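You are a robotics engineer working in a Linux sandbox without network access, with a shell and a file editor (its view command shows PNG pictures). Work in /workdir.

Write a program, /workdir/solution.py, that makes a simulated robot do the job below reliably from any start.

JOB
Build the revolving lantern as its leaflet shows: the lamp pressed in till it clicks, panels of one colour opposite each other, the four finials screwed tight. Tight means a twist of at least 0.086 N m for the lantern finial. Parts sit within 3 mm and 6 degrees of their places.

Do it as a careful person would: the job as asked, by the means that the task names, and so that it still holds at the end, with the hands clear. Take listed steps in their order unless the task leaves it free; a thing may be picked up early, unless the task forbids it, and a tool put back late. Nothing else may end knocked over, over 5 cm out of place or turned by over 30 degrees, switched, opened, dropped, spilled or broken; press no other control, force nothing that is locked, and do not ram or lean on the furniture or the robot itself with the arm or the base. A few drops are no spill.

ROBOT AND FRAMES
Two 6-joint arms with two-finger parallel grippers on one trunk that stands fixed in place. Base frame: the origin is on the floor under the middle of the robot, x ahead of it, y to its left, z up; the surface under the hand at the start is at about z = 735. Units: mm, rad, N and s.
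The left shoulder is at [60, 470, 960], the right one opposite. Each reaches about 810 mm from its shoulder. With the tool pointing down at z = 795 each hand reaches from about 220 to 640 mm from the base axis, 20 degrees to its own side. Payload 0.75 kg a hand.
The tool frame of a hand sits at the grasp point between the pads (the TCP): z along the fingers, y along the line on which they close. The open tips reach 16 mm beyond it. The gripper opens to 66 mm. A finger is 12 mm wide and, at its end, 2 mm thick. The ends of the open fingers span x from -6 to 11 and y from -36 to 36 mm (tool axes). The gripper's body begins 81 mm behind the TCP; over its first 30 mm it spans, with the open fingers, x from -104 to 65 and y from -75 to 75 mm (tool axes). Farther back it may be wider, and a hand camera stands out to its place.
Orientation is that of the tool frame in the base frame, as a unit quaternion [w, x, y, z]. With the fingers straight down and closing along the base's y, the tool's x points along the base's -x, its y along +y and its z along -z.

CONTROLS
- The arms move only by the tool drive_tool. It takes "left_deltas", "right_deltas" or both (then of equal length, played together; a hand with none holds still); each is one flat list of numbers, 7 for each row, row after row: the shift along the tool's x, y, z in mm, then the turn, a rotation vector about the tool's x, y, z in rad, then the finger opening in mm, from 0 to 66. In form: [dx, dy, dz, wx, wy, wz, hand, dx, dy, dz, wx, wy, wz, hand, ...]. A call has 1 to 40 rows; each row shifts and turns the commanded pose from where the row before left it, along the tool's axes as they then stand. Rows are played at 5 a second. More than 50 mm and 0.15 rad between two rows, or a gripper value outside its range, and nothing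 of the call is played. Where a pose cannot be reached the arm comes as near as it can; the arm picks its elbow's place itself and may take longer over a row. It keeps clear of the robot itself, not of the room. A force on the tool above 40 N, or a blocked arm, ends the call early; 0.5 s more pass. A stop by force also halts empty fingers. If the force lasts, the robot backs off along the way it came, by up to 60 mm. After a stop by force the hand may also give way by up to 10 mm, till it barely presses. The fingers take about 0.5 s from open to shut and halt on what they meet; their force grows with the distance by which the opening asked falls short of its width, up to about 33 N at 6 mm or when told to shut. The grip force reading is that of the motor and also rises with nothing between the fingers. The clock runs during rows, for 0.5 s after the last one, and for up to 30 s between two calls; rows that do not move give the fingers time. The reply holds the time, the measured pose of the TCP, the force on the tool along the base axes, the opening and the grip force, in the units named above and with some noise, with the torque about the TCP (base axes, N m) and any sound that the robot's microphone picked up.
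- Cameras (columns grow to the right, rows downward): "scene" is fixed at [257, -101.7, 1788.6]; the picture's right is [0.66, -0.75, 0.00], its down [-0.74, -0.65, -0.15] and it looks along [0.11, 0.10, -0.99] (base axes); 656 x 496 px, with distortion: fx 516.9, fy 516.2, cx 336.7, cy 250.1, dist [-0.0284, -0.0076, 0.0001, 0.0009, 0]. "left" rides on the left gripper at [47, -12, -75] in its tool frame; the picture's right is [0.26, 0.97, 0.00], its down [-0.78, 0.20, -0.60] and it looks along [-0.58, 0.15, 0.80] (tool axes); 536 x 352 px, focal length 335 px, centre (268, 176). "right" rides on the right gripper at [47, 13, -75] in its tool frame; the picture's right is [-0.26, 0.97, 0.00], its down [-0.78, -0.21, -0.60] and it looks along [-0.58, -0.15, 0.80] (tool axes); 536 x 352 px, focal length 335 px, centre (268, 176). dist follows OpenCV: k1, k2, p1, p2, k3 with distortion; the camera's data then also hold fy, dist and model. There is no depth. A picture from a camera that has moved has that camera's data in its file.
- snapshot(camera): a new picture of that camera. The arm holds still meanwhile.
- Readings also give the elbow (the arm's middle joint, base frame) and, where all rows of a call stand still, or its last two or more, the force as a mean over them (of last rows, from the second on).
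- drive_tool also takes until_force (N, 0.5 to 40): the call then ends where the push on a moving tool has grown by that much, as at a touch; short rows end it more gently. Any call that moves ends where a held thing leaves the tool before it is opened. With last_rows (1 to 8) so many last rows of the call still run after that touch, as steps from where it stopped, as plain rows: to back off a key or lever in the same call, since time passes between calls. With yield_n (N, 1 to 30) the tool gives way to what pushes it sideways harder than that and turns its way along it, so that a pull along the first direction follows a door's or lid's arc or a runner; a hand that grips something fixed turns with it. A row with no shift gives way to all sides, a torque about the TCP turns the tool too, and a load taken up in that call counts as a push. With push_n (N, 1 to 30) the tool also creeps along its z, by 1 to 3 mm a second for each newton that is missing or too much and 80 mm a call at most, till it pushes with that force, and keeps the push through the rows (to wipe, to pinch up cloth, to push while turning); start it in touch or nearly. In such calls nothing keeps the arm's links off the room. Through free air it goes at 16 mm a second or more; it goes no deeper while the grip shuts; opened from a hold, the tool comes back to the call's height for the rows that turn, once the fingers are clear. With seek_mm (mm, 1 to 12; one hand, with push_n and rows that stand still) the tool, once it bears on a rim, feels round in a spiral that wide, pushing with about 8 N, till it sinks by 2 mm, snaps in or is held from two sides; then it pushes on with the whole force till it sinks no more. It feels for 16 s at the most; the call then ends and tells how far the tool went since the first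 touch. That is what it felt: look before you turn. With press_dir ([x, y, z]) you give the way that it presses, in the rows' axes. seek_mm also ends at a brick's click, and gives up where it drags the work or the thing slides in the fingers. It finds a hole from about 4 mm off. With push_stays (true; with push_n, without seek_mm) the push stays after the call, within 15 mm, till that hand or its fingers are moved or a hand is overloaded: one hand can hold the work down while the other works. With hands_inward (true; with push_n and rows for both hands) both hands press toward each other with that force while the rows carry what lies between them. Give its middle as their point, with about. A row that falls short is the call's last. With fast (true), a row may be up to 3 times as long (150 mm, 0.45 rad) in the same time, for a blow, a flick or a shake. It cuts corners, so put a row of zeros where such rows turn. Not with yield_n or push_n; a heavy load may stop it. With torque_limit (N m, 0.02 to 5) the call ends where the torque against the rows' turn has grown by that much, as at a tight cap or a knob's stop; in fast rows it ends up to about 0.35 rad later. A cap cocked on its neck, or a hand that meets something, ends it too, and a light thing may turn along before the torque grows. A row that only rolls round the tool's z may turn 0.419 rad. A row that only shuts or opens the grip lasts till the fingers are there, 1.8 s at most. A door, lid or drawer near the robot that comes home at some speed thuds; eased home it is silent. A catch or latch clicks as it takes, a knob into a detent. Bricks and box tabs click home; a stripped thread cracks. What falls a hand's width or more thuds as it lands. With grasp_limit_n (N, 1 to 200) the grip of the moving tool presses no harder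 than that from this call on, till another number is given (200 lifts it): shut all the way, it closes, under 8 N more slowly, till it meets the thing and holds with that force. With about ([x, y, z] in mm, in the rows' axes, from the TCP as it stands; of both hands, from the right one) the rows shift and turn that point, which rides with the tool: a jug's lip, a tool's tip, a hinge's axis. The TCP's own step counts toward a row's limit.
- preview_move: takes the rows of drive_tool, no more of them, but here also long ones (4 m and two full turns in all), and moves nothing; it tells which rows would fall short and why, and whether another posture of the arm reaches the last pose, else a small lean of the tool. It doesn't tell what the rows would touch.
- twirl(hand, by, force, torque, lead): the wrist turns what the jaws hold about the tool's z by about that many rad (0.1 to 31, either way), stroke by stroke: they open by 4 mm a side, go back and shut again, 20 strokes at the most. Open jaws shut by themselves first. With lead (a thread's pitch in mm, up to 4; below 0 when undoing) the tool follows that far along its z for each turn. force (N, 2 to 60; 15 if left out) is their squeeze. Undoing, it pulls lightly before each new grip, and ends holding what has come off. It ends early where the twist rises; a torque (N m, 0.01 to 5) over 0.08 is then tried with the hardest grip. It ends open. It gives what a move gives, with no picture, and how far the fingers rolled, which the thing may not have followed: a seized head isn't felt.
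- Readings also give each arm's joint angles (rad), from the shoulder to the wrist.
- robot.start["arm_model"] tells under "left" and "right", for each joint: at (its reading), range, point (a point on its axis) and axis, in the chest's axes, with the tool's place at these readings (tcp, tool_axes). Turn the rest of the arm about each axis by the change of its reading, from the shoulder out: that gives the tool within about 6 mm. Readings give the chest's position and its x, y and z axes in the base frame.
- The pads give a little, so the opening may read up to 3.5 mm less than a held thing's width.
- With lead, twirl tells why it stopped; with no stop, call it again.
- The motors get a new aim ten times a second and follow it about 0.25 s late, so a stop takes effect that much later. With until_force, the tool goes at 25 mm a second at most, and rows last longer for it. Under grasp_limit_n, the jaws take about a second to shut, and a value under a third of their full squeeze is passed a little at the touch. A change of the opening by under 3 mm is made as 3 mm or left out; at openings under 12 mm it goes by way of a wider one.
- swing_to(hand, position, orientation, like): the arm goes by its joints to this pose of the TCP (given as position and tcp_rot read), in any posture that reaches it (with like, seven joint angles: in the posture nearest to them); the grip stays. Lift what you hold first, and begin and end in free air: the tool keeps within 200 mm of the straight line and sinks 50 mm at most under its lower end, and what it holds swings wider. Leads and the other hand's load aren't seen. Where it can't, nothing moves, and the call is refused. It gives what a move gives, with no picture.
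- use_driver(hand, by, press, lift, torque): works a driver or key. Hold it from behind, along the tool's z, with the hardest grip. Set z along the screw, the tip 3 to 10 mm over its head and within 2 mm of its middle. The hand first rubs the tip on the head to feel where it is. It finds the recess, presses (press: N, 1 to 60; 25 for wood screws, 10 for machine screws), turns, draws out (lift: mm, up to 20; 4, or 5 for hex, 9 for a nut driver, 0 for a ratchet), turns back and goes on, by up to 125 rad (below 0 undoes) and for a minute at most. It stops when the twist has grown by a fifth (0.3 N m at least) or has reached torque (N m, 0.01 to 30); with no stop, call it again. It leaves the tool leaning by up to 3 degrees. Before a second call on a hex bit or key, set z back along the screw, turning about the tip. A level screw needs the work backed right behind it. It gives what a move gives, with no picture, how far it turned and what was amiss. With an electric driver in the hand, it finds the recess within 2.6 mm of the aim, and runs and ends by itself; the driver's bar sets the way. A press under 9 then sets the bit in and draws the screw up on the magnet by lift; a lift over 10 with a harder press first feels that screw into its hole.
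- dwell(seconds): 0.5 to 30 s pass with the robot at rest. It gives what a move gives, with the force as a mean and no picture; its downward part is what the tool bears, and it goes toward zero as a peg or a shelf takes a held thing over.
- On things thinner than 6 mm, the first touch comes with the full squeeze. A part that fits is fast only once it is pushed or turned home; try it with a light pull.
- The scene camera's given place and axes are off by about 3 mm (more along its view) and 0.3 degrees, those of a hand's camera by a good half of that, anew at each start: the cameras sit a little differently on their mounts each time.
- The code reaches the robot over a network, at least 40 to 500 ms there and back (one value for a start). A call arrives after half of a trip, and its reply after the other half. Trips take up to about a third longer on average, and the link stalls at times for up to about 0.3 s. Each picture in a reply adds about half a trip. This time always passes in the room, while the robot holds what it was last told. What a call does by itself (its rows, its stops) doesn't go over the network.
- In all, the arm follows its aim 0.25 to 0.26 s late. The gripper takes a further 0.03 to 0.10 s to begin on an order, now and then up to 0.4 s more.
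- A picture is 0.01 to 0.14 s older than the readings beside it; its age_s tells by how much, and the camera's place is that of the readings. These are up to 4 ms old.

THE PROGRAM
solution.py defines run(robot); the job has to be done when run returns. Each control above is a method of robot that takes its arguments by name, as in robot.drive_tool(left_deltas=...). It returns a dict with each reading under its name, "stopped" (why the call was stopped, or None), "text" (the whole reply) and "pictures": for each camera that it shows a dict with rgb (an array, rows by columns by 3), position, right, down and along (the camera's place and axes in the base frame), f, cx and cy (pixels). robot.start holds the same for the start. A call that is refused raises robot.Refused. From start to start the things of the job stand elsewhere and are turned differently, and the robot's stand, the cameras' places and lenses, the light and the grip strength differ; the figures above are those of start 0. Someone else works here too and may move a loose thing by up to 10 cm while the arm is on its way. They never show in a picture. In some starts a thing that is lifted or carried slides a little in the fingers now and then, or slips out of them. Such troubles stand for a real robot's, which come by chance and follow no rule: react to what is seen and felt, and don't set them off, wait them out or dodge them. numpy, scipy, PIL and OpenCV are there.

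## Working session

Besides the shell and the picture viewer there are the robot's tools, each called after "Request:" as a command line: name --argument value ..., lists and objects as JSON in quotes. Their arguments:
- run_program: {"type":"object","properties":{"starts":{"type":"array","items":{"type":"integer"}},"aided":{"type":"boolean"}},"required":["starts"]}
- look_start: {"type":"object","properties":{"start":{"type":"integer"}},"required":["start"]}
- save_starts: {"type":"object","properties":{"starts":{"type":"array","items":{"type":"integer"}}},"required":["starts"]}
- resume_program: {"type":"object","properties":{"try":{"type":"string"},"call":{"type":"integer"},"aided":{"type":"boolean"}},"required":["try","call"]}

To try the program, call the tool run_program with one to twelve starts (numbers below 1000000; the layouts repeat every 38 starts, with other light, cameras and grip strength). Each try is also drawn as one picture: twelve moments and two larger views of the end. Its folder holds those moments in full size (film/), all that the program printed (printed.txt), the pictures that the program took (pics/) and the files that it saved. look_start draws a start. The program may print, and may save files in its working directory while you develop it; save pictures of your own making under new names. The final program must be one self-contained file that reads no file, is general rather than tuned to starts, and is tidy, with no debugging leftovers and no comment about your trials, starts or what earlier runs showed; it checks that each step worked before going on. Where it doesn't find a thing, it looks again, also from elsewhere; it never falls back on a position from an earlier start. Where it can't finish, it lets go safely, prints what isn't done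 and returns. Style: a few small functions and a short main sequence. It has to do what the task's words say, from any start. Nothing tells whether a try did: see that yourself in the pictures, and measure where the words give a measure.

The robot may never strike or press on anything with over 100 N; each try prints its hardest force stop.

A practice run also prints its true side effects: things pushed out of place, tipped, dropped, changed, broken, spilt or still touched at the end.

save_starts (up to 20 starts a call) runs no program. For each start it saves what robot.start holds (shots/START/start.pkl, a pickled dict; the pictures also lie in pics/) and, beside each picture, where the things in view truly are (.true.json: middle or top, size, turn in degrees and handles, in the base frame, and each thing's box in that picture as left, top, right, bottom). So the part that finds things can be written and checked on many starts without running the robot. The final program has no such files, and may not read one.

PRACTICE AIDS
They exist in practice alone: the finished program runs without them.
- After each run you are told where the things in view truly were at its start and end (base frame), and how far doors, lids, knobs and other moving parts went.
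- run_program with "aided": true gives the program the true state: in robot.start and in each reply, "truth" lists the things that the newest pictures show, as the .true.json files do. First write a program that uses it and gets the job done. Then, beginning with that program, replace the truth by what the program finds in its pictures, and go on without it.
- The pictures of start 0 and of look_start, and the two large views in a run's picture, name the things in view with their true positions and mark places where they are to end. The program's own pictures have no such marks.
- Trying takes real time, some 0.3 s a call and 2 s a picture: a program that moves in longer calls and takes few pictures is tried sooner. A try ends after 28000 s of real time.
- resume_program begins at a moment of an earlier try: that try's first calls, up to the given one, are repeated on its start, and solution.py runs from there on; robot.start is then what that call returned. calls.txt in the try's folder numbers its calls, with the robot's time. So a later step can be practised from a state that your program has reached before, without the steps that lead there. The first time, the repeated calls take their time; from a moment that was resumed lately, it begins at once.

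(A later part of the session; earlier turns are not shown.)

```bash
cd /workdir && cat src/e_view.py src/f_arm.py
```

```text
# ---------------------------------------------------------------- pictures

def ramp(x, low, high):
    return np.clip((x - low) / (high - low), 0, 1)


def camera_of(picture):
    axes = np.c_[picture["right"], picture["down"], picture["along"]]
    return pose(picture["position"], Rotation.from_matrix(axes).as_matrix())


class View:
    """A picture, prepared for finding edges and colours, with the place of its camera."""

    def __init__(self, picture, camera, hand=()):
        self.camera, self.hand = camera, list(hand)
        self.lens = np.array([[picture["f"], 0, picture["cx"] - 0.5],
                              [0, picture.get("fy", picture["f"]), picture["cy"] - 0.5], [0, 0, 1]])
        rgb = cv2.undistort(picture["rgb"], self.lens, np.array(picture.get("dist", [0.0] * 5))).astype(np.float32)
        red, green, blue = np.log(cv2.GaussianBlur(rgb, (0, 0), 0.8) + 6).transpose(2, 0, 1)
        gold = ramp(green - blue, 0.5, 0.9)
        white = ramp(red - blue, 0.45, 0.3) * ramp(green, 4.2, 4.5)
        self.colours = {"gold": gold, "white": white, "bright": np.maximum(gold, white),
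                        "brown": ramp(red - green, 0.28, 0.4) * (1 - gold),
                        "vivid": np.maximum(gold, ramp(red - green, 0.7, 0.9)),
                        "wood": ramp(red - green, 0.4, 0.3) * ramp(green - blue, 0.15, 0.25) * (1 - gold)}
        self.layers = {"light": cv2.GaussianBlur(np.sqrt(rgb * 255), (0, 0), 0.6),
                       "gold": np.dstack([60 * ramp(green - blue, 0.35, 0.95)] * 3)}
        grey = (red < 4.45) & (np.abs(red - blue) < 0.36) & (red - green < 0.22)
        grey = cv2.morphologyEx(grey.astype(np.uint8), cv2.MORPH_OPEN, np.ones((7, 7)))
        self.blind = cv2.dilate(grey, np.ones((7, 7))) > 0
        self.size = self.blind.shape[::-1]
        self.edge_maps = {}

    def project(self, points):
        p = apply(inv(self.camera), points) @ self.lens.T
        return p[:, :2] / np.maximum(p[:, 2:], 1)

    def covered(self, solids, border=3):
        """The pixels that convex solids take up."""
        mask = np.zeros(self.blind.shape, np.uint8)
        for solid in solids:
            if apply(inv(self.camera), solid)[:, 2].min() > 1:
                hull = cv2.convexHull(self.project(solid).round().clip(-30000, 30000).astype(np.int32))
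                cv2.fillConvexPoly(mask, hull, 1)
        return cv2.dilate(mask, np.ones((2 * border + 1,) * 2)) > 0

    def sees(self, points):
        uv = self.project(points).round().astype(int)
        inside = (uv > 2).all(1) & (uv < np.array(self.size) - 3).all(1)
        in_hand = np.linalg.norm(points - self.camera[:3, 3], axis=1) < 112
        inside[inside] = in_hand[inside] | ~self.blind[uv[inside, 1], uv[inside, 0]]
        return inside

    def normals(self, points, along):
        t = unit(self.project(points + 0.1 * along) - self.project(points))
        return np.c_[-t[:, 1], t[:, 0]]

    def edges(self, layer):
        """For each of twelve directions, a map of where the picture changes along it."""
        if layer not in self.edge_maps:
            gx, gy = (cv2.Sobel(self.layers[layer], -1, *d) / 8 for d in ((1, 0), (0, 1)))
            slopes = [np.linalg.norm(gx * math.cos(a) + gy * math.sin(a), axis=2)
                      for a in np.arange(12) * np.pi / 12]
            self.edge_maps[layer] = [cv2.GaussianBlur(ramp(slopes[k] - slopes[k - 6], 1, 9), (0, 0), 1.2)
                                     for k in range(12)]
        return self.edge_maps[layer]

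    def slopes(self, layer, uv, normals, steps):
        """How fast the picture changes across each edge, at half-pixel steps along its normal."""
        profile, steps = 0, np.r_[steps[0] - 0.5, steps, steps[-1] + 0.5]
        for aside in (-1, 0, 1):
            at = uv[:, None] + aside * normals[:, None, ::-1] * (1, -1) + steps[:, None] * normals[:, None]
            profile += cv2.remap(self.layers[layer], at.astype(np.float32), None, cv2.INTER_LINEAR,
                                 borderMode=cv2.BORDER_REPLICATE) / 3
        return np.linalg.norm(profile[:, 2:] - profile[:, :-2], axis=2)

    def match(self, layer, uv, normals, reach):
        """How far along its normal each pixel lies from a clear edge, and how clear that is."""
        steps = np.arange(-reach - 0.5, reach + 0.51, 0.5)
        slope = self.slopes(layer, uv, normals, steps)
        before, here, after = slope[:, :-2], slope[:, 1:-1], slope[:, 2:]
        nearness = np.exp(-0.5 * (steps[1:-1] / (0.6 * reach)) ** 2)
        merit = ((here >= after) & (here > before)) * np.minimum(here, 25) * nearness
        best = np.arange(len(uv)), merit.argmax(1)
        vertex = 0.25 * (before - after)[best] / np.minimum((before - 2 * here + after)[best], -1e-6)
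        weight = ramp(here[best], 3, 13) * (merit[best] > 0)
        return np.where(weight > 0, steps[1:-1][best[1]] + vertex, 0), weight

    def trace(self, thing, index):
        """Pixels and normals of a thing's edge samples, the samples, and how their pixels move with them."""
        shape = thing.kind.shape
        points = apply(thing.pose, shape.points[index])
        normals = self.normals(points, shape.along[index] @ thing.pose[:3, :3].T)
        p = apply(inv(self.camera), points)
        gradients = np.c_[normals, -(normals * p[:, :2]).sum(1) / p[:, 2]] * self.lens[0, 0] / p[:, 2:]
        return self.project(points), normals, points, gradients @ self.camera[:3, :3].T


def search(view, kind, rests, centre, span, known=()):
    """Slide the kind in each of its rests over a level area, leaving out what the known solids cover.

    Gives (score, pose) pairs, best first.
    """
    pitch = np.linalg.norm(centre - view.camera[:3, 3]) / view.lens[0, 0]
    half = (np.ones(2) * span / pitch).astype(int)
    size = tuple(2 * half + 1)
    hidden = view.blind | view.covered(known)
    maps = {name: np.where(hidden, 0.25, m).astype(np.float32)
            for name, m in [*enumerate(view.edges(kind.layer)), *view.colours.items()]}
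    to_pixels = view.lens @ inv(view.camera)[:3]

    def mean(names, points):
        total = np.zeros(size[::-1], np.float32)
        for name, point in zip(names, points):
            H = to_pixels @ np.array([[pitch, 0, 0, 0], [0, pitch, 0, 0], [*point - pitch * np.r_[half, 0], 1]]).T
            total += cv2.warpPerspective(maps[name], H, size, flags=cv2.WARP_INVERSE_MAP, borderValue=0.25)
        return total / len(points)

    scores, rests = [], [shift(*-apply(rest, kind.heart)[:2]) @ rest for rest in rests]
    for rest in rests:
        T = pose(centre) @ rest
        index = kind.shape.outline(apply(inv(T), view.camera[:3, 3]))
        index = index[np.linspace(0, len(index) - 1, 60 + int(kind.shape.radius)).astype(int)]
        points = apply(T, kind.shape.points[index])
        normals = view.normals(points, kind.shape.along[index] @ T[:3, :3].T)
        score = mean(np.round(heading(normals.T) / 15).astype(int) % 12, points)
        for colour, marks in kind.marks.items():
            score *= mean([colour] * len(marks), apply(T, marks)) ** (1 / len(kind.marks))
        scores.append(np.sqrt(score))
    best, which = np.max(scores, 0), np.argmax(scores, 0)
    peaks = np.argwhere(best == cv2.dilate(best, np.ones((5, 5))))
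    peaks = sorted(map(tuple, peaks), key=lambda p: -best[p])[:40]
    return [(best[p], pose(centre + pitch * np.r_[p[::-1] - half, 0]) @ rests[which[p]]) for p in peaks]


def leverage(frame, points, gradients):
    """How much the pixels move as the points shift along, and turn about, the frame's axes."""
    gradients = gradients @ frame[:3, :3]
    return np.c_[gradients, np.cross(apply(inv(frame), points), gradients)]


def stepped(T, frame, step):
    return frame @ nudged(np.eye(4), step) @ inv(frame) @ T


def traces(views, free, shown):
    """For each thing in each view: its edge samples' pixels and normals, and how they move with all poses."""
    for (v, t), index in shown.items():
        uv, normals, points, gradients = views[v].trace(free[t][0], index)
        moves = np.zeros((len(uv), len(free), 6))
        moves[:, t] = leverage(free[t][1], points, gradients)
        if v:
            moves[:, -1] -= leverage(free[-1][1], points, gradients)
        yield v, t, uv, normals, moves.reshape(len(uv), -1)


def rough_fit(views, free, shown, slack):
    """The steps, within the slack, after which most edge samples meet edges of the views."""
    few = {key: index[np.linspace(0, len(index) - 1, min(len(index), 130)).astype(int)] for key, index in shown.items()}
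    edges, moves = zip(*[(views[v].slopes(free[t][0].kind.layer, uv, normals, np.arange(-60, 60.1, 0.5)), moves)
                         for v, t, uv, normals, moves in traces(views, free, few)])
    edges, moves = ramp(np.vstack(edges), 2, 11), (2 * np.vstack(moves) * slack).astype(np.float32)
    random, best = np.random.default_rng(0), np.zeros((1, len(slack)))
    for spread, blur in ((1, 5), (0.5, 4), (0.3, 3), (0.2, 2), (0.12, 1.5), (0.06, 1)):
        for _ in free:
            x = best[random.integers(len(best), size=3000)] + spread * random.normal(size=(3000, len(slack)))
            x = np.vstack([best, x]).astype(np.float32)
            near = cv2.GaussianBlur(edges, (0, 0), blur, sigmaY=0.01) - cv2.blur(edges, (31, 1)) / 2
            score = near[np.arange(len(edges)), (x @ moves.T + 120.5).astype(int).clip(0, 240)].mean(1)
            best = x[np.argsort(0.006 / len(few) * (x ** 2).sum(1) - score)[:60]]
    return best[0] * slack


def refine(views, free, around=(), reaches=(4, 3, 3, 2, 2, 1.5, 1.5)):
    """Fit poses to the edges in the views. The cameras of all views but the first ride on the last thing.

    `free` lists (thing, frame, slack): how far (mm, degrees) the thing may be off along the frame's axes.
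    Gives for each thing the share of its edges that were found, and the weight matrix of the fit.
    """
    things = [thing for thing, _, _ in free]
    starts, riders = [thing.pose for thing in things], [inv(things[-1].pose) @ view.camera for view in views[1:]]
    slack = np.concatenate([np.r_[s[:3], np.radians(s[3:])] for _, _, s in free])

    def place(x):
        for (thing, frame, _), start, step in zip(free, starts, x.reshape(-1, 6)):
            thing.pose = stepped(start, frame, step)
        for view, rider in zip(views[1:], riders):
            view.camera = things[-1].pose @ rider

    def visible():
        shown = {(v, t): showing(view, thing, [other.body for other in things if other is not thing] + [*around])
                 for v, view in enumerate(views) for t, thing in enumerate(things[:-1] if v else things)}
        return {key: index for key, index in shown.items() if len(index) > 5}

    shown = visible()
    x = rough_fit(views, free, shown, slack) if shown else 0 * slack
    place(x)
    for round_, reach in enumerate(reaches):
        normal, pull, found = np.diag(slack ** -2), -x / slack ** 2, np.zeros((len(things), 2))
        shown = shown if round_ % 4 else visible()
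        for v, t, uv, normals, moves in traces(views, free, shown):
            miss, weight = views[v].match(things[t].kind.layer, uv, normals, reach)
            found[t] += (weight * (np.abs(miss) < 1)).sum(), len(uv)
            weight = weight / (1 + (miss / (0.4 * reach)) ** 2) / (1 + len(uv) / 150)
            normal += moves.T @ (moves * weight[:, None])
            pull += moves.T @ (weight * miss)
        x = x + np.linalg.solve(normal, pull)
        place(x)
    return found[:, 0] / (found[:, 1] + 5), normal


def best_fit(view, thing, frame, slack, around=(), starts=None):
    """Fit the thing from its pose, or from one start after another till it fits well. Gives the share and the pose."""
    results = []
    for start in starts or [thing.pose]:
        trial = Thing(thing.kind, start)
        found, _ = refine([view], [(trial, frame, slack)], around)
        results.append((found[0], trial.pose))
        if found[0] > 0.78:
            break
    return max(results, key=lambda r: r[0] - 0.003 * np.linalg.norm(apply(r[1], thing.kind.heart) - thing.heart))


def showing(view, thing, others):
    """Indices of the thing's edge samples that the view shows."""
    eye, shape = view.camera[:3, 3], thing.kind.shape
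    index = shape.outline(apply(inv(thing.pose), eye))
    index = index[view.sees(apply(thing.pose, shape.points[index]))]
    for other, at in view.hand + others:
        if len(index):
            index = index[~other.hides(apply(inv(at) @ thing.pose, shape.points[index]), apply(inv(at), eye))]
    return index


# ---------------------------------------------------------------- one arm

IN_HAND = (2, 1, 2, 1, 3, 1)


class Trouble(Exception):
    """A step went wrong and may be tried again."""


class NoWay(Trouble):
    """No way was found to do a step as things stand."""


class Arm:
    """Drives one arm in true coordinates, making up for its joints' offsets, sag and friction."""

    def __init__(self, robot, side):
        self.robot, self.side = robot, side
        self.offsets, self.mount = np.zeros(6), MOUNT[side]
        self.opening, self.held, self.grip, self.sounds = 66.0, None, None, []
        self.take_in(robot.start)
        self.anchor()

    @property
    def joints(self):
        return self.read + self.offsets

    @property
    def pose(self):
        return tool_at(self.side, self.joints)

    def solve(self, T, spare=0.0):
        """The true joint angles for a tool pose, or None if the arm can't take it."""
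        q = joints_for(self.side, T)
        return q if np.all((q - self.offsets > LOWEST + spare) & (q - self.offsets < HIGHEST - spare)) else None

    def bodies(self, q=None, opening=None):
        frames = links(self.side, self.joints if q is None else q)
        bodies = [(gripper_shape(self.side, round(opening or self.opening)), frames[6]), (FOREARM_SHAPE, frames[2])]
        return bodies + ([(self.held.kind.shape, frames[6] @ self.grip)] if self.held else [])

    def take_in(self, reply):
        w, x, y, z = reply[self.side + "_tcp_rot"]
        self.set_reading(pose(reply[self.side + "_position"], Rotation.from_quat([x, y, z, w]).as_matrix()))
        self.reply, self.width = reply, reply[self.side + "_grip_width"]
        self.sounds.append(reply.get("heard") or "")

    def set_reading(self, T):
        self.read = joints_for(self.side, T)
        if self.held:
            self.held.pose = self.pose @ self.grip

    def anchor(self):
        """Take the command to lie where it would hold the arm at its reading."""
        self.aim = self.read + lag(self.side, self.read, 0)

    def hold(self, thing):
        self.held, self.grip = thing, inv(self.pose) @ thing.pose

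    def view(self):
        picture = self.robot.snapshot(camera=self.side)["pictures"][self.side]
        self.set_reading(camera_of(picture) @ inv(MOUNT[self.side]))
        view = View(picture, self.pose @ self.mount, [(finger_shape(round(self.width)), self.pose)])
        view.blind |= view.covered(moved(self.pose, fingers(self.width, root=box(27, (4, 32), (-46, -50)))), 2)
        return view

    def fit_held(self, view, slack=IN_HAND, around=()):
        """Fit the held thing, which may have slid down or swung about the pads. Gives the share and the pose."""
        pads = self.pose @ shift(z=8)
        ways = itertools.product((0, 5, 10, 15, -5), range(-72, 73, 12) if self.held.kind is PANEL else (0,))
        starts = [shift(z=-drop) @ pads @ turn("y", swing) @ inv(pads) @ self.held.pose
                  for drop, swing in sorted(ways, key=lambda way: abs(way[0]) + abs(way[1]) / 2)]
        found, T = best_fit(view, self.held, self.pose, slack, around, starts)
        NOTE("grip", self.held.kind.name, round(found, 2), gap(np.eye(4), inv(self.pose) @ T @ inv(self.grip)), (apply(T, self.held.kind.heart) - self.held.heart).round(1))
        return found, T

    def check_grip(self, view, slack=IN_HAND, around=()):
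        """Measure how the held thing sits. Gives whether the view showed it."""
        found, T = self.fit_held(view, slack, around)
        if found > 0.33:
            self.held.pose = T
            self.hold(self.held)
        return found > 0.33

    def play(self, rows, **options):
        for first in range(0, len(rows), 40):
            deltas = [float(v) for row in rows[first:first + 40] for v in (*row, self.opening)]
            try:
                self.take_in(self.robot.drive_tool(**{self.side + "_deltas": deltas}, **options))
            except self.robot.Refused as refusal:
                self.anchor()
                raise Trouble(f"a move of the {self.side} arm was refused: {refusal}") from refusal
            if self.held and self.width < 0.3:
                thing, self.held = self.held, None
                thing.pose, thing.astray = pose(UP * (BOARD_Z - thing.heart[2])) @ thing.pose, True
                self.anchor()
                raise Trouble(f"the {thing.kind.name} slipped from the {self.side} hand")
            if self.reply["stopped"] or "out of reach" in self.reply["text"]:
                self.anchor()
                return False
        return True

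    def follow(self, path, trust=0.4, rest=0):
        """Go through the joint angles, one to a row. `trust` is how much of the miss is taken as lasting."""
        trail, rows, before = [self.joints] * 3 + list(path), [], tool_at(self.side, self.aim)
        for earlier, q in zip(trail, trail[3:]):
            direction = np.clip((q - earlier) / 0.003, -1, 1)
            self.aim = q - self.offsets + lag(self.side, q, direction)
            after = tool_at(self.side, self.aim)
            rows += rows_between(before, after)
            before = after
        if not self.play(rows + [np.zeros(6)] * rest):
            raise Trouble(f"the {self.side} arm was stopped: {self.reply['stopped'] or 'out of reach'}")
        self.aim += trust * (self.joints - path[-1])

    def line(self, T, step=25.0, **options):
        """Straight to a pose, `step` mm to a row."""
        start = self.pose
        move = gap(start, T)
        n = math.ceil(max(np.linalg.norm(move[:3]) / step, np.linalg.norm(move[3:]) / 0.1, 1))
        self.follow([joints_for(self.side, nudged(start, move * (i + 1) / n)) for i in range(n)], **options)

    def settle(self, T, within=0.8, tries=4, point=(0, 0, 0)):
        """Correct the pose till a point of the tool is near where T has it, or the tool bears on something."""
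        for _ in range(tries):
            if np.linalg.norm(apply(self.pose, point) - apply(T, point)) < within \
                    or np.linalg.norm(self.reply[self.side + "_contact_force"]) > 18:
                return
            self.line(T)

    def press(self, T, depth, step=8.0):
        """Aim `depth` mm below a pose, and a little inward, since a soft arm that presses down slides outward."""
        inward = unit((SHOULDER[self.side] - T[:3, 3]) * (1, 1, 0))
        self.line(pose(depth * (0.25 * inward - UP)) @ T, step, trust=0)

    def roll(self, by, pace=0.4, **options):
        """Turn the last joint, `pace` rad to a row. Gives whether it went all the way."""
        n = math.ceil(abs(by) / pace)
        self.aim[5] += by
        return self.play([(0, 0, 0, 0, 0, by / n)] * n, **options)

    def set_opening(self, opening, **options):
        self.opening = float(opening)
        self.play([np.zeros(6)] * 2, **options)


def rows_between(before, after):
    """Rows that take the commanded pose from one pose to another."""
    move = gap(before, after)
    n = math.ceil(max(np.linalg.norm(move[:3]) / 49, np.linalg.norm(move[3:]) / 0.148, 1))
    poses = [nudged(before, move * i / n) for i in range(n + 1)]
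    return [gap(np.eye(4), inv(a) @ b) for a, b in zip(poses, poses[1:])]


def joint_path(side, stations):
    """Joint angles through the stations, about a row apart."""
    path = []
    for a, b in zip(stations, stations[1:]):
        move = gap(tool_at(side, a), tool_at(side, b))
        n = math.ceil(max(np.linalg.norm(move[:3]) / 36, np.linalg.norm(move[3:]) / 0.125, *np.abs(b - a) / 0.135))
        path += [a + (b - a) * (i + 1) / n for i in range(n)]
    return path or stations[-1:]
```

```bash
cd /workdir && cat src/g_world.py src/h_survey.py
```

```text
# ---------------------------------------------------------------- the work place: what is where, and ways through it

PARKED = {"left": pointing((270, 560, 1010), 25), "right": pointing((270, -560, 1010), -25)}
TUCKED = {"left": pointing((270, 170, 1070), -50), "right": pointing((270, -170, 1070), 50)}
WORK_PLACE = np.array([(x, y, BOARD_Z) for x in range(260, 700, 40) for y in range(-400, 340, 40)])
SIGHT = unit([0, -0.14, 1])
SWEEP = [(350, -300), (350, -80), (550, -80), (550, -300), (380, 120), (400, 320), (560, 100), (420, -520)]


class Workshop:
    def __init__(self, robot):
        self.robot = robot
        self.arms = self.left, self.right = Arm(robot, "left"), Arm(robot, "right")
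        self.things, self.bench, self.newest = [], None, None
        self.scene_shift, self.side_fix = np.zeros(3), np.eye(4)
        self.setbacks, self.random = 0, np.random.default_rng(0)

    def whim(self):
        """Noise for the cost of a choice. It grows with the setbacks in a row, so that a new try goes another way."""
        return self.random.uniform(0, 0.8) * self.setbacks

    def other(self, arm):
        return self.right if arm is self.left else self.left

    def resting(self, *but):
        return [t for t in self.things if t not in (*but, self.left.held, self.right.held)]

    @property
    def base(self):
        return next(t for t in self.things if t.kind is BASE)

    def loose(self, *kinds):
        """The things of these kinds that are not yet part of the lantern; one that is in a hand comes first."""
        things = [t for t in self.things if t.kind in kinds and t.seat is None]
        return sorted(things, key=lambda t: t not in (self.left.held, self.right.held))

    def mounted(self):
        return [t for t in self.things if t.seat is not None]

    def mount(self, thing, seat):
        thing.seat, thing.pose, self.newest = seat, self.base.pose @ seat, thing

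    def move_lantern(self, T):
        for thing in self.mounted():
            thing.pose = T @ thing.seat

    def top_at(self, points):
        """Height of the board or the table under points."""
        p = apply(inv(self.bench.pose), points)[..., :2]
        return np.where(((p > BOARD.min(0)[:2]) & (p < BOARD.max(0)[:2])).all(-1), BOARD_Z, TABLE_Z)

    def obstacles(self, *but):
        return [TABLE, self.bench.body, PLATFORM] + [t.body for t in self.resting(*but)]

    # -- moving

    def room(self, arm, q, obstacles, opening=None):
        return min(clearance(shape, at, obstacles) for shape, at in arm.bodies(q, opening))

    def raised(self, arm, q, height):
        """The posture q with the tool lifted to a height, and drawn in as far as that needs."""
        T = tool_at(arm.side, q)
        inward = unit((SHOULDER[arm.side] - T[:3, 3]) * (1, 1, 0))
        options = (arm.solve(pose(UP * (height - T[2, 3]) + inward * d) @ T) for d in range(0, 200, 15))
        return q if height <= T[2, 3] else next((o for o in options if o is not None), q)

    def route(self, arm, goal, obstacles):
        start = arm.joints
        ends = [(tool_at(arm.side, q)[:3, 3], self.room(arm, q, obstacles)) for q in (start, goal)]

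        def clear(q, margin):
            here = tool_at(arm.side, q)[:3, 3]
            need = min(margin, *(room - 2 + margin / 160 * np.linalg.norm(here - end) for end, room in ends))
            return self.room(arm, q, obstacles) > need

        def stepped_out(q):
            options = [arm.solve(pose(step) @ tool_at(arm.side, q)) for step in circle(25, 20, 8)]
            return max([q] + [o for o in options if o is not None], key=lambda o: self.room(arm, o, obstacles))

        for margin, detour in ((16, False), (12, True), (6, False), (6, True)):
            first, last = map(stepped_out, (start, goal)) if detour else (start, goal)
            for height in (0, 830, 870, 910, 950, 1000, 1050, 1110):
                stations = [start, first, self.raised(arm, first, height), self.raised(arm, last, height), last, goal]
                path = joint_path(arm.side, stations)
                if all(clear(q, margin) for a, b in zip([start] + path, path) for q in ((a + b) / 2, b)):
                    return path
        return None

    def travel(self, arm, T, opening=None, rest=0):
        """Take the tool to a pose by a free way; the other arm makes room if it has to."""
        goal, other = arm.solve(T, -0.02), self.other(arm)
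        if goal is None:
            raise Trouble(f"the {arm.side} arm can't reach {T[:3, 3].round()}")
        if opening is not None:
            arm.opening = opening
        path = None
        if other.held or self.room(arm, goal, other.bodies()) > 25:
            path = self.route(arm, goal, self.obstacles() + other.bodies())
        if path is None and T is not PARKED[arm.side]:
            self.park(other)
            path = self.route(arm, goal, self.obstacles() + other.bodies())
        if path is None:
            raise Trouble(f"no free way for the {arm.side} arm")
        arm.follow(path, rest=rest)

    def park(self, *arms):
        for arm in arms:
            if np.linalg.norm(gap(arm.pose, PARKED[arm.side])[:3]) > 40:
                self.travel(arm, PARKED[arm.side])

    # -- looking

    def out_of_sight(self, arm):
        """A resting pose in which the arm hides little of the work place from the scene camera."""
        def hidden(T):
            eye = self.robot.start["pictures"]["scene"]["position"]
            return sum(shape.hides(apply(inv(at), WORK_PLACE), apply(inv(at), eye)).mean()
                       for shape, at in arm.bodies(arm.solve(T)))

        return min(PARKED[arm.side], TUCKED[arm.side], key=hidden)

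    def scene_view(self):
        for arm in self.arms:
            if self.bench:
                self.travel(arm, self.out_of_sight(arm))
            else:
                arm.follow(joint_path(arm.side, [arm.joints, arm.solve(self.out_of_sight(arm))]))
        picture = self.robot.snapshot(camera="scene")["pictures"]["scene"]
        return View(picture, pose(self.scene_shift) @ camera_of(picture))

    def viewpoints(self, arm, point, distance, tilts=(-20, 0, 20, 40)):
        """The arm's postures in which its camera looks at a point between the open fingers."""
        for bearing, tilt in itertools.product(range(0, 360, 15), tilts):
            T = pointing(point, bearing, tilt) @ pose(-apply(arm.mount, SIGHT * distance))
            if arm.solve(T, 0.03) is not None:
                yield arm.solve(T)

    def look_at(self, point, distance, arms=None, but=()):
        """A picture of a point, from a free and unhindered viewpoint close to the arm's posture."""
        obstacles, options = self.obstacles(), []
        aims = np.array(point) + np.vstack([circle(12, 8, 5), [0, 0, 4]])
        for arm, further in itertools.product(arms or self.arms, (0, 60, 130)):
            for q in self.viewpoints(arm, point, distance + further):
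                away = np.abs(q - arm.joints) @ (1, 1, 1, 0.6, 0.6, 0.4)
                eye = (tool_at(arm.side, q) @ arm.mount)[:3, 3]
                options.append((away + further / 50 + angle(eye - point, UP) / 30 + 2 * self.whim(), arm, q, eye))
        for allowed in (0, 3, 6):
            for _, arm, q, eye in sorted(options, key=lambda o: o[0]):
                hidden = sum(shape.hides(apply(inv(at), aims), apply(inv(at), eye)) for shape, at in self.obstacles(*but))
                if np.count_nonzero(hidden) <= allowed and self.room(arm, q, obstacles, 66) > 20:
                    self.travel(arm, tool_at(arm.side, q), None if arm.held else 66.0, rest=1)
                    return arm.view()
        raise Trouble(f"no view of {np.round(point)}")

    def aim_across(self, arm, point, bearings, around):
        """Bring the arm's camera to look at a point from the side, about along one of the bearings."""
        options = []
        for distance in (220, 270, 330):
            for q in self.viewpoints(arm, point, distance, (15, 30, 42)):
                ahead = tool_at(arm.side, q)[:3, 2]
                amiss = min(abs(wrap(heading(ahead) - bearing)) for bearing in bearings) + angle(ahead, UP)
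                options.append((amiss / 20 + strain(q) + distance / 50 + self.whim(), q))
        for _, q in sorted(options, key=lambda o: o[0]):
            if self.room(arm, q, self.obstacles() + around, 66) >= 30:
                return self.travel(arm, tool_at(arm.side, q), 66.0)
        raise Trouble("no view from the side")

    def known(self, *but):
        """The solids that hide what stands on the board."""
        return moved(self.bench.pose, [LEAFLET] + HOLDERS) + [s for t in self.resting(*but) for s in t.solids]

    def candidates(self, view, thing, centre, span, rests=None):
        """Poses at which the view shows something like the thing, best first."""
        level = np.r_[centre[:2], self.top_at(centre)]
        for score, T in search(view, thing.kind, rests or thing.kind.rests, level, span, self.known(thing)):
            heart = apply(T, thing.kind.heart)
            ray = heart - view.camera[:3, 3]
            if score > 0.45:
                yield pose(ray / ray[2] * (self.top_at(heart) - level[2])) @ T

    def spot(self, view, thing, span=30):
        """Measure the thing's pose, if the view shows it, in whichever way it rests, near where it is thought to be."""
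        results, around = [(0, None)], [t.body for t in self.resting(thing)]
        for _, rests in itertools.groupby(thing.kind.rests, key=lambda rest: round(rest[2, 2], 2)):
            for guess in itertools.islice(self.candidates(view, thing, thing.heart, span, list(rests)), 1):
                trial = Thing(thing.kind, guess)
                uneven = np.ptp(self.top_at(apply(guess, thing.kind.shape.corners))) > 0
                slack = (6, 6, 5, 8, 8, 10) if uneven else (6, 6, 1, 1, 1, 10)
                results.append(best_fit(view, trial, pose(trial.heart), slack, around))
        found, T = max(results, key=lambda r: r[0])
        if found > thing.kind.faint:
            thing.pose = T
        return found > thing.kind.faint

    def confirm(self, view, thing, spare=0.0):
        """Improve the thing's pose, if the view shows it there."""
        found, T = best_fit(view, thing, pose(thing.heart), (3, 3, 1, 1, 1, 2), self.obstacles(thing)[1:])
        if found > thing.kind.faint + spare:
            thing.pose = T
        return found > thing.kind.faint + spare

    def inspect(self, thing, arms=None):
        view = self.look_at(thing.heart, 120 + 1.5 * thing.kind.shape.radius, arms, [thing])
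        if thing.kind in (POST, PANEL) and thing.upright and self.confirm(view, thing, 0.12):
            return True
        return self.spot(view, thing) or self.confirm(view, thing, 0.27)

    def wide_views(self, *places):
        """Views of the whole work place with the area that each serves; first those of the given places."""
        for place in places:
            yield self.look_at(place, 400), place, 150
        yield self.scene_view(), np.array([480, -60, BOARD_Z]), (260, 540)
        for x, y in SWEEP:
            place = np.array([x, y, BOARD_Z])
            yield self.look_at(place, 400), place, 160

    def locate(self, thing, arms=None):
        """Look closely at the thing; if it isn't there, hunt for it."""
        if self.inspect(thing, arms):
            return
        last = thing.pose
        for view, centre, span in self.wide_views(np.r_[thing.heart[:2], BOARD_Z]):
            for thing.pose in list(self.candidates(view, thing, centre, span))[:1]:
                if self.inspect(thing):
                    return
        thing.pose = last
        raise Trouble(f"the {thing.kind.name} wasn't found")


# ---------------------------------------------------------------- getting to know the place

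UNSURE = 0.25


def find_racks_and_base(shop):
    """Find the racks and the base with the scene camera."""
    shop.scene_shift = np.zeros(3)
    view = shop.scene_view()
    racks = Thing(RACKS, search(view, RACKS, RACKS.rests, np.array([370, 40, BOARD_Z]), (110, 130))[0][1])
    refine([view], [(racks, pose(racks.heart), (9, 9, 0.3, 0.1, 0.1, 3))], reaches=(3, 2, 2, 1.5))
    shop.bench = Thing(BENCH, racks.pose)
    shop.things = [Thing(kind, racks.pose @ T) for kind, T in RACKED]
    hits = search(view, BASE, BASE.rests, np.array([500, -60, BOARD_Z]), (220, 340), shop.known())
    shop.things.append(Thing(BASE, hits[0][1]))


def varied_viewpoints(shop, arm, point, count):
    """Postures that look at a point and differ as much as they can."""
    obstacles = shop.obstacles()
    options = [q for d in (230, 340) for q in shop.viewpoints(arm, point, d, (-25, 0, 25))]
    options = [q for q in options if abs(q[3]) < 1.2 and tool_at(arm.side, q)[2, 3] > 870
               and shop.room(arm, q, obstacles, 66) >= 30]
    if not options:
        raise Trouble("no view of the base")
    chosen = [min(options, key=lambda q: np.abs(q[3::2]).sum() + shop.whim())]
    while len(chosen) < count:
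        chosen.append(max(options, key=lambda q: min(np.linalg.norm((q - c) * (1, 1, 1, 1, 1, 0.5)) for c in chosen)))
    return sorted(chosen, key=lambda q: q[5])


def sight_base(arm, base):
    """One measurement for the calibration, or None."""
    view = arm.view()
    rests = [turn("z", heading(base.pose[:3, 0]) + a) for a in range(-12, 13, 3)]
    seen = Thing(BASE, search(view, BASE, rests, base.pose[:3, 3], 70)[0][1])
    found, weights = refine([view], [(seen, pose(seen.pose[:3, 3]), (30, 30, 30, 8, 8, 8))],
                            reaches=(9, 8, 7, 6, 5, 4, 4, 3, 3, 2, 2, 1.5, 1.5, 1.5))
    spread = np.linalg.inv(weights) + np.diag([0.2] * 3 + [0.002] * 3) ** 2
    whiten = np.linalg.cholesky(np.linalg.inv(spread)).T
    return (arm, arm.read, inv(view.camera) @ seen.pose, view.camera, whiten) if found[0] > 0.4 else None


def fit_arms(shop, sightings, rough):
    """Set the joints' offsets and the cameras' mounts that explain the sightings. Gives the base's pose and the misses."""
    spread = np.r_[10, 10, 0.5, np.radians([0.1, 0.1, 2]),
                   np.tile(np.r_[np.radians([1.5, 1, 1, 3, 3, 3]), 2, 2, 2, np.radians([0.2] * 3)], 2)]

    def misses(x):
        x = x * spread
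        for arm, values in zip(shop.arms, x[6:].reshape(2, 12)):
            arm.offsets, arm.mount = values[:6], nudged(MOUNT[arm.side], values[6:])
        return np.array([whiten @ gap(camera @ seen, camera @ inv(tool_at(arm.side, read + arm.offsets) @ arm.mount)
                                      @ nudged(rough, x[:6])) for arm, read, seen, camera, whiten in sightings])

    x = least_squares(lambda x: np.r_[misses(x).ravel(), x], np.zeros(30), loss="soft_l1", f_scale=2.5).x
    return nudged(rough, x[:6] * spread[:6]), np.linalg.norm(misses(x), axis=1)


def calibrate(shop):
    """Learn from views of the base where the hands truly are."""
    base, sightings, misses = shop.base, [], []
    rough = base.pose
    for arm in shop.arms:
        for q in varied_viewpoints(shop, arm, base.heart, 6):
            shop.travel(arm, tool_at(arm.side, q), rest=1)
            sightings += filter(None, [sight_base(arm, base)])
            if sightings:
                base.pose, misses = fit_arms(shop, sightings, rough)
        shop.park(arm)
    if any(sum(s[0] is arm and miss < 7 for s, miss in zip(sightings, misses)) < 5 for arm in shop.arms):
        raise Trouble("the views of the base disagree")
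    shop.scene_shift = base.pose[:3, 3] - rough[:3, 3]
    for thing in shop.resting(base) + [shop.bench]:
        thing.pose = pose(shop.scene_shift) @ thing.pose


def find_loose_parts(shop):
    """Find the parts that lie about; the lamp is listed first, then the others from near to far."""
    wanted, racked = [ROOF, DRUM, LAMP] + [FINIAL] * 4, len(shop.things)
    for view, centre, span in shop.wide_views():
        for kind in dict.fromkeys(wanted):
            for T in list(shop.candidates(view, Thing(kind, None), centre, span)):
                thing = Thing(kind, T)
                if kind in wanted and clearance(*thing.body, [t.body for t in shop.things]) > -1 \
                        and all(np.linalg.norm(t.heart - thing.heart) > 22 for t in shop.things):
                    shop.things.append(thing)
                    wanted.remove(kind)
        if not wanted:
            shop.things[racked:] = sorted(shop.things[racked:], key=lambda t: (
                t.kind is not LAMP, np.linalg.norm(t.heart - SHOULDER["right"])))
            return
    raise Trouble("not found: " + ", ".join(kind.name for kind in wanted))


def sight_racks(shop):
    """Measure the racks with the left hand's camera, and tell the red panels from the yellow ones."""
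    racks = Thing(RACKS, shop.bench.pose)
    view = shop.look_at(apply(racks.pose, (125, 80, 50)), 400, [shop.left])
    racks.pose = search(view, RACKS, RACKS.rests, racks.heart, 25)[0][1]
    found, _ = refine([view], [(racks, pose(racks.heart), (4, 4, 1, 0.2, 0.2, 1))])
    if found[0] < 0.4:
        raise Trouble("the racks don't show")
    shop.bench.pose = racks.pose
    for thing, (_, holder) in zip(shop.things, RACKED):
        thing.pose = racks.pose @ holder
    shares = {panel: yellowness(shop, view, panel) for panel in shop.loose(PANEL)}
    second, third = sorted(shares.values())[1:3]
    if not second <= UNSURE <= third or third - second < 0.15:
        raise Trouble("the panels' colours don't show")
    for panel, share in shares.items():
        panel.red = share <= second


def yellowness(shop, view, panel):
    """The share of yellow in what the view shows of a panel's faces."""
    points = apply(panel.pose, [(x, 0, z) for x in range(-36, 37, 6) for z in range(20, 95, 6)])
    points, eye = points[view.sees(points)], view.camera[:3, 3]
    for shape, at in shop.obstacles(panel):
        points = points[~shape.hides(apply(inv(at), points), apply(inv(at), eye))]
    columns, rows = view.project(points).round().astype(int).T
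    NOTE("yellow", len(points), view.colours["gold"][rows, columns].sum() / max(1, len(points)))
    return view.colours["gold"][rows, columns].mean() if len(points) > 12 else UNSURE
```

```bash
cd /workdir && cat src/i_handle.py src/j_pass.py
```

```text
# ---------------------------------------------------------------- taking things up and putting them down

@dataclass
class Grasp:
    arm: Arm
    tool: np.ndarray
    grip: np.ndarray
    width: float
    opening: int


def pinches(thing):
    """(point, bearing of the fingers' faces or None for any, width, cost) for the places to pinch a thing."""
    kind, along = thing.kind, thing.pose[:3, 2]
    if kind is BASE:
        walls = [thing.pose @ turn("z", a) for a in (0, 90, 180, 270)]
        return [(apply(T, (s, 50, 22)), heading(T[:3, 0]), kind.width, abs(s) / 30) for T in walls for s in (0, -18, 18)]
    if thing.upright and kind is POST:
        return [(apply(thing.pose, (0, 0, z)), heading(thing.pose[:3, k]), kind.width, abs(z - 48) / 40)
                for k in (0, 1) for z in (48, 56)]
    if thing.upright and kind is PANEL:
        return [(apply(thing.pose, (side * s, 0, z)), heading(thing.pose[:3, 0]), kind.width, s / 8)
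                for s, z in ((1, 56), (12, 60), (23, 90), (34, 55), (34, 75)) for side in (-1, 1)]
    if thing.upright:
        return [(thing.heart, None, kind.width, 0)]
    places = [(0, 0, kind.width)] + [(-4, 2, kind.width)] * (kind is FINIAL)
    places += [(-12, 0, 28), (9, 0, 28), (26, 0, 18), (47, 0, 3), (63, 0, 9)] * (kind is LAMP)
    return [(thing.heart + s * along + up * UP, heading(along), width, abs(s) / 15 + up) for s, up, width in places]


def postures(shop, thing, arm, tilts, skews, rolls):
    """(cost, pinch frame, the same without its skew, width, opening) for ways to take the thing, plainest first."""
    options = []
    for point, facing, width, cost in pinches(thing):
        ways = [(b, 0) for b in range(0, 360, 15)] if facing is None else \
            itertools.product((facing, facing + 180), skews)
        for (bearing, skew), tilt, roll in itertools.product(ways, tilts, rolls):
            frame = pointing(point, bearing + skew, tilt, roll)
            q = arm.solve(frame @ shift(z=-10))
            if q is not None:
                effort = cost + abs(skew) / 20 + abs(tilt) / 45 + abs(roll) / 12 + strain(q) + shop.whim()
                opening = min(66, round(width + 13 + abs(skew) / 5))
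                options.append((effort, frame, pointing(point, bearing, tilt, roll), width, opening))
    return sorted(options, key=lambda o: o[0])


def grasps(shop, thing, arm, tilts, skews=(0,), rolls=(0,), obstacles=None):
    """The grasps that the arm can reach by a free approach, the plainest first."""
    obstacles = obstacles or shop.obstacles(thing)
    for _, frame, straight, width, opening in postures(shop, thing, arm, tilts, skews, rolls):
        tips = apply(frame, box(6.3, opening / 2 + 2.2, (16, 16)))
        short = (shop.top_at(tips + circle(5, 0, 4)[:, None]) + 2 - tips[:, 2]).max() / -frame[2, 2]
        for back in (max(short, 6), max(short, 13)) if short < 14.5 else ():
            if fits(arm, [frame @ shift(z=-back - d) for d in (0, 23, 46, 70)], opening, obstacles, thing):
                yield Grasp(arm, frame @ shift(z=-back), inv(straight @ shift(z=-back)) @ thing.pose, width, opening)
                break


def fits(arm, poses, opening, obstacles, thing=None):
    """Whether the arm reaches each pose with its gripper clear; only its tips may come close to a top or the thing."""
    gripper = gripper_shape(arm.side, opening)
    return all(arm.solve(T, 0.01) is not None for T in poses) and all(
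        clearance(gripper, T, obstacles[2:], 5) > 4 and clearance(gripper, T, obstacles[:2], 5) > 1.2
        and (thing is None or clearance(gripper, T, [thing.body], 5) > 1) for T in poses)


def site(shop):
    """Where the lantern is built: on the board, close to the right arm and in view of the left."""
    y = max(BOARD[0, 1] + 78, -215 - shop.bench.pose[1, 3])
    return pose(apply(shop.bench.pose, (max(BOARD[0, 0] + 78, 335 - shop.bench.pose[0, 3]), y, 0)),
                shop.bench.pose[:3, :3])


def landings(shop, thing, grasp, attitude):
    """(cost, pose) for the free, level places where the grasp can set the thing down, the handiest first."""
    arm, kind, obstacles, options = grasp.arm, thing.kind, shop.obstacles(thing), []
    spots = apply(shop.bench.pose, [(x, y, 0) for x in range(-50, 300, 25) for y in range(-720, 120, 25)])
    spots[:, 2] = shop.top_at(spots)
    obstacles += [(TOWER, site(shop))] * (arm is shop.right)
    around = obstacles[2:]
    for shape, at in around:
        spots = spots[shape.depth(apply(inv(at), spots + 8 * UP)) > 38]
    outward = (spots - SHOULDER["right"]) * (1, 1, 0)
    far = np.linalg.norm(outward, axis=1)
    for yaw in range(0, 360, 15):
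        T = turn("z", yaw) @ attitude
        T = shift(*-apply(T, kind.heart)[:2], -apply(T, kind.shape.corners)[:, 2].min()) @ T
        foot = spots[:, None] + apply(T, kind.shape.corners[::5]) + unit(apply(T, kind.shape.corners[::5])) * 12
        level = (np.ptp(shop.top_at(foot), axis=1) == 0) & (apply(inv(shop.bench.pose), foot)[..., 0].min(1) > -76)
        wrist = apply(T @ inv(grasp.grip), (0, 0, -HAND)) + spots - SHOULDER[arm.side]
        cost = np.abs(far - 370) / 70 + np.abs(spots[:, 1] + 480) / 200
        if T[2, 2] < 0.5:
            cost += np.abs(unit(outward) @ T[:3, 2] - np.where(far < 440, 1, -1))
        options += [(c, pose(s) @ T) for c, s, w in zip(cost[level], spots[level], wrist[level]) if w @ w < 592 ** 2]
    for cost, T in sorted(options, key=lambda o: o[0]):
        tool = T @ inv(grasp.grip)
        q = arm.solve(tool, 0.02)
        way = [tool, shift(z=45) @ tool, tool @ shift(z=-35), tool @ shift(z=-70)]
        if q is not None and strain(q) < 0.9 and clearance(kind.shape, T, around) > 26 \
                and clearance(kind.shape, shift(z=12) @ T, obstacles[1:2]) > 11 and fits(arm, way, grasp.opening, obstacles):
            yield cost, T


def raising_grasps(shop, thing, obstacles=None):
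    """Grasps of a lying thing at half a right angle, from its top end, so that it can be set on its foot."""
    for grasp in grasps(shop, thing, shop.right, (45, -45), obstacles=obstacles):
        tips = apply(inv(grasp.grip), box(6.3, 0, (16, 16)))
        if abs(angle(grasp.tool[:3, 2], -thing.pose[:3, 2]) - 45) < 9 and grasp.width == thing.kind.width \
                and tips[:, 2].min() > 1.2:
            yield grasp


def plan_standing_up(shop, thing):
    for grasp in raising_grasps(shop, thing):
        for _, goal in landings(shop, thing, grasp, np.eye(4)):
            return grasp, goal
    return None


def any_grasps(shop, thing):
    """Grasps by either hand: first from a coarse choice of attitudes, then from a fine one."""
    widest = 90 if thing.kind is FINIAL else 45
    coarse = ((0, 15, -15, 30, -30, 45, -45, 53, -52, 60), (0, 10, -10, 20, -20, 32, -32, 45, -45, 60, -60, 75, -75, 90),
              (0, 12, -12, 24, -24))
    fine = (range(-58, 63, 4), range(-87, 88, 6), range(-32, 33, 8))
    for (tilts, skews, rolls), arm in itertools.product((coarse, fine), (shop.right, shop.left)):
        yield from itertools.islice(grasps(shop, thing, arm, tilts, [s for s in skews if abs(s) <= widest], rolls), 20)


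def leads_on(shop, thing, arm, goal):
    """Whether the right arm gets on better once an arm has carried the thing to the goal."""
    there, obstacles = Thing(thing.kind, goal), shop.obstacles(thing)
    if np.linalg.norm(there.heart - thing.heart) < 20:
        return False
    if arm is shop.right and not there.upright:
        return any(raising_grasps(shop, there, obstacles))
    return any(grasps(shop, there, shop.right, (0, 20, -20) if arm is shop.left else (0,), obstacles=obstacles))


def plan_fetching(shop, thing):
    """Any grasp, and a place from which the right arm gets on better."""
    attitude, tried = np.eye(4) if thing.upright else turn("y", 90), set()
    for grasp in any_grasps(shop, thing):
        for _, goal in itertools.islice(landings(shop, thing, grasp, attitude), 50):
            if goal.tobytes() not in tried and leads_on(shop, thing, grasp.arm, goal):
                return grasp, goal
            tried.add(goal.tobytes())
    raise NoWay(f"no way to take the {thing.kind.name}")


def reach_and_close(arm, thing, tool, width, within, squeeze=FULL_SQUEEZE):
    """Go in along the fingers and shut them; if they don't meet the thing's width, go back."""
    before, opening = arm.pose, arm.opening
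    try:
        arm.line(tool @ shift(z=-28))
        arm.line(tool, step=8)
        arm.settle(tool, within, 3)
        arm.set_opening(0, grasp_limit_n=min(squeeze, thing.kind.squeeze))
        if not max(width - 6, 0.4) < arm.width < opening - 3.5:
            raise Trouble(f"the fingers missed the {thing.kind.name}")
    except Trouble:
        arm.set_opening(opening)
        arm.line(before)
        raise


def pick(shop, thing, grasp, squeeze=FULL_SQUEEZE):
    arm, heart = grasp.arm, thing.heart
    shop.travel(arm, grasp.tool @ shift(z=-70), grasp.opening, rest=1)
    thing.astray = not shop.confirm(arm.view(), thing)
    if thing.astray:
        raise Trouble(f"the {thing.kind.name} isn't where it was")
    tool = pose((thing.heart - heart) * (1, 1, 0)) @ grasp.tool
    reach_and_close(arm, thing, tool, grasp.width, 1.3, squeeze)
    slip = inv(arm.pose) @ tool[:, 3]
    arm.held, arm.grip = thing, shift(slip[0], 0, slip[2]) @ grasp.grip


def let_go(arm, opening, back=70):
    arm.held = None
    arm.set_opening(opening)
    arm.line(arm.pose @ shift(z=-back))


def put_down(shop, arm, T, opening):
    shop.travel(arm, shift(z=45) @ T @ inv(arm.grip), rest=1)
    before = arm.grip
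    arm.check_grip(arm.view())
    tool = T @ inv(arm.grip)
    if arm.solve(tool) is None:
        tool = T @ inv(before)
    arm.line(shift(z=8) @ tool)
    arm.line(shift(z=-0.5) @ tool, step=4, trust=0)
    thing = arm.held
    let_go(arm, opening)
    thing.pose = T


def carry(shop, thing, grasp, goal):
    pick(shop, thing, grasp)
    grasp.arm.line(grasp.arm.pose @ shift(z=-70), step=15)
    put_down(shop, grasp.arm, goal, grasp.opening)
    shop.setbacks = 0


def unload(shop, arm):
    """Set what the hand holds down at a free place."""
    thing = arm.held
    grasp = Grasp(arm, arm.pose, arm.grip, arm.width, min(66, round(arm.width + 14)))
    attitude = np.eye(4) if thing.upright and thing.kind not in (POST, PANEL) else thing.kind.rests[-1]
    for _, goal in landings(shop, thing, grasp, attitude):
        return put_down(shop, arm, goal, grasp.opening)
    raise NoWay(f"no place to put the {thing.kind.name}")


def plumb_grasp(shop, thing):
    """A grasp from straight above that will still be free when the lantern has grown, or None."""
    obstacles = shop.obstacles(thing) + [(TOWER, site(shop))] * (thing.kind in (ROOF, FINIAL))
    return next(grasps(shop, thing, shop.right, (0,), obstacles=obstacles), None) if thing.upright else None


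def in_the_way(shop, thing):
    return clearance(BASE.shape, site(shop), [thing.body], 60) < 22


def next_move(shop, thing):
    """The carry that brings the thing closer to standing within the right arm's reach; None once it does."""
    if thing.upright:
        handy = angle(thing.pose[:3, 2], UP) < 4 and plumb_grasp(shop, thing) and not in_the_way(shop, thing)
        return None if handy else plan_fetching(shop, thing)
    return plan_standing_up(shop, thing) or plan_fetching(shop, thing)


def make_handy(shop, thing):
    """Stand the thing up where the right hand can take it from straight above."""
    for arm in shop.arms:
        if arm.held:
            unload(shop, arm)
    for _ in range(6):
        shop.locate(thing)
        move = next_move(shop, thing)
        if move is None:
            return
        carry(shop, thing, *move)
    raise Trouble(f"the {thing.kind.name} didn't come to stand")


def plan_base_move(shop, base):
    for grasp in grasps(shop, base, shop.right, (0, 15, 30, -15, 45, -30), (0, 15, -15, 30, -30)):
        for yaw in sorted(range(0, 360, 90), key=lambda a: abs(wrap(a - heading(base.pose[:3, 0])))):
            goal = site(shop) @ turn("z", yaw)
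            way = [shift(z=up) @ goal @ inv(grasp.grip) for up in (0, 45)]
            if fits(shop.right, way, grasp.opening, shop.obstacles(base)):
                return grasp, goal
    raise Trouble("no way to take the base")


# ---------------------------------------------------------------- from the racks to the right hand

MEETINGS = [(400, -130, 950), (340, -130, 950), (420, -180, 950), (330, -60, 950)]


def top_grips(kind):
    """Poses of a post or a panel in the hand that holds it by its top, the straight ones first."""
    height, yaws = (98, range(0, 360, 90)) if kind is POST else (100, (0, 180))
    return [inv(pointing((0, 0, height), yaw, tilt)) for tilt in (0, 12, -12, 24, -24) for yaw in yaws]


def meeting(shop, thing, left_grip, right_grip, apart=11, leans=(0,)):
    """A pose of the thing at which both hands can hold it at once, or None."""
    (left, right), opening, options = shop.arms, round(thing.kind.width + 13), []
    grippers = [(gripper_shape("left", opening), inv(left_grip)), (gripper_shape("right", opening), inv(right_grip))]
    if clearance(*grippers[0], grippers[1:]) < apart:
        return None
    for point, yaw, lean in itertools.product(MEETINGS, range(0, 360, 15), leans):
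        T = pose(point) @ turn("z", yaw) @ turn("y", lean) @ shift(z=-50)
        qs = [arm.solve(T @ inv(grip) @ shift(z=-back), 0.1 - back / 1000)
              for arm, grip in ((left, left_grip), (right, right_grip)) for back in (0, 70)]
        if all(q is not None for q in qs):
            options.append((strain(qs[0]) + strain(qs[2]), T, qs[0], qs[2]))
    for _, T, left_joints, right_joints in sorted(options, key=lambda o: o[0])[:8]:
        there = left.bodies(left_joints, opening)[:2]
        if min(clearance(*body, there) for body in right.bodies(right_joints, opening)[:2]) > apart - 1 \
                and all(clearance(*body, shop.obstacles(thing)) > 20 for body in there + [(thing.kind.shape, T)]):
            return T
    return None


def plan_passing(shop, thing, grips):
    """A grasp by the left hand from which the right hand can take the thing with one of the grips.

    Fingers that come at a skew may reach only a little way over the thing, or they would wedge it in its holder.
    """
    obstacles = shop.obstacles(thing)
    tilts = [sign * tilt for tilt in (75, 68, 60, 52, 45) for sign in (-1, 1)]
    for skew in range(0, 33, 4):
        for grasp in grasps(shop, thing, shop.left, tilts, {skew, -skew}):
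            beside = apply(grasp.grip, thing.kind.shape.sparse)
            overlap = 16 - beside[np.abs(beside[:, 0]) < 11 - beside[:, 2] / 3, 2].min()
            way = [shift(z=up) @ grasp.tool for up in (15, 30, 45)]
            if (overlap < 40 or not skew) and fits(shop.left, way, grasp.opening, obstacles) \
                    and any(meeting(shop, thing, grasp.grip, grip) is not None for grip in grips):
                return grasp
    raise NoWay(f"no way to pass the {thing.kind.name} from hand to hand")


def lift_clear(arm, low):
    """Lift from a pose, and pull on as long as what is held comes along. Gives whether it came out of its holder."""
    arm.line(low, trust=0)
    for up in (32, 45):
        arm.line(shift(z=up) @ low, step=8, trust=0)
        risen = gap(low, arm.pose)[2]
        NOTE("lift", gap(low, arm.pose)[:3], arm.reply["left_contact_force"], arm.width, arm.reply["left_gripper_force"])
        if not 5 < risen < 24:
            break
    return risen >= 24


def take_out(shop, thing, grips):
    """The left hand takes the thing by its side, rights it in its holder and lifts it out; rocks it if it sticks.

    A panel is held lightly till it is out, since a hard grip can wedge it.
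    """
    if thing.astray:
        shop.locate(thing)
    arm, grasp = shop.left, plan_passing(shop, thing, grips)
    pick(shop, thing, grasp, 10 if thing.kind is PANEL else FULL_SQUEEZE)
    lean = thing.pose[:3, 2] * (1, 1, 0) * (arm.pose[2, 3] - thing.pose[2, 3]) * thing.upright
    racked, low = thing.pose, pose(-lean) @ arm.pose
    if any(lift_clear(arm, pose(aside) @ low) for aside in [np.zeros(3), *circle(3, 0, 4)]):
        return arm.set_opening(0, grasp_limit_n=FULL_SQUEEZE)
    arm.line(low, trust=0)
    let_go(arm, grasp.opening)
    thing.pose, thing.astray = racked, True
    raise Trouble(f"the {thing.kind.name} sticks in its holder")


def hold_out(shop, thing, grips):
    """The left hand takes the thing to where the right hand can get it. Gives the grip with which it can."""
    for leans, apart, grip in itertools.product(((0,), (-50, -25, 25, 50)), (11, 7), grips):
        T = meeting(shop, thing, shop.left.grip, grip, apart, leans)
        if T is not None:
            shop.travel(shop.left, T @ inv(shop.left.grip))
            return grip
    raise NoWay(f"the hands can't meet at the {thing.kind.name}")


def pass_over(shop, thing, seats):
    """The left hand gives the thing to the right hand, which looks how it hangs and takes it by its top."""
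    (left, right), opening = shop.arms, thing.kind.width + 13

    def effort(grip):
        ways = [right.solve(shop.base.pose @ seat @ inv(grip), 0.05) for seat in seats]
        return min([strain(q) for q in ways if q is not None], default=99) + angle(grip[:3, 2], -UP) / 20

    grips = sorted((grip for grip in top_grips(thing.kind) if effort(grip) < 9), key=effort)
    if left.held is not thing:
        take_out(shop, thing, grips)
    grip, planned = hold_out(shop, thing, grips), left.grip
    across = heading(left.pose[:3, 1])
    shop.aim_across(right, thing.heart, (across, across + 180), left.bodies())
    if not left.check_grip(right.view(), (3, 2, 3, 1.5, 4, 1.5), left.bodies()[:1]):
        raise Trouble(f"the {thing.kind.name} doesn't show in the left hand")
    if distance_apart(thing.kind, planned, left.grip) > 8:
        grip = hold_out(shop, thing, grips)
    shop.travel(right, thing.pose @ inv(grip) @ shift(z=-60), opening, rest=1)
    _, thing.pose = best_fit(right.view(), thing, left.pose, (1, 2.5, 1, 1, 0.5, 1), left.bodies()[:1])
    NOTE("fine", gap(np.eye(4), inv(left.pose) @ thing.pose @ inv(left.grip)))
    left.hold(thing)
    reach_and_close(right, thing, thing.pose @ inv(grip), thing.kind.width, 1)
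    right.hold(thing)
    let_go(left, opening + 8)
```

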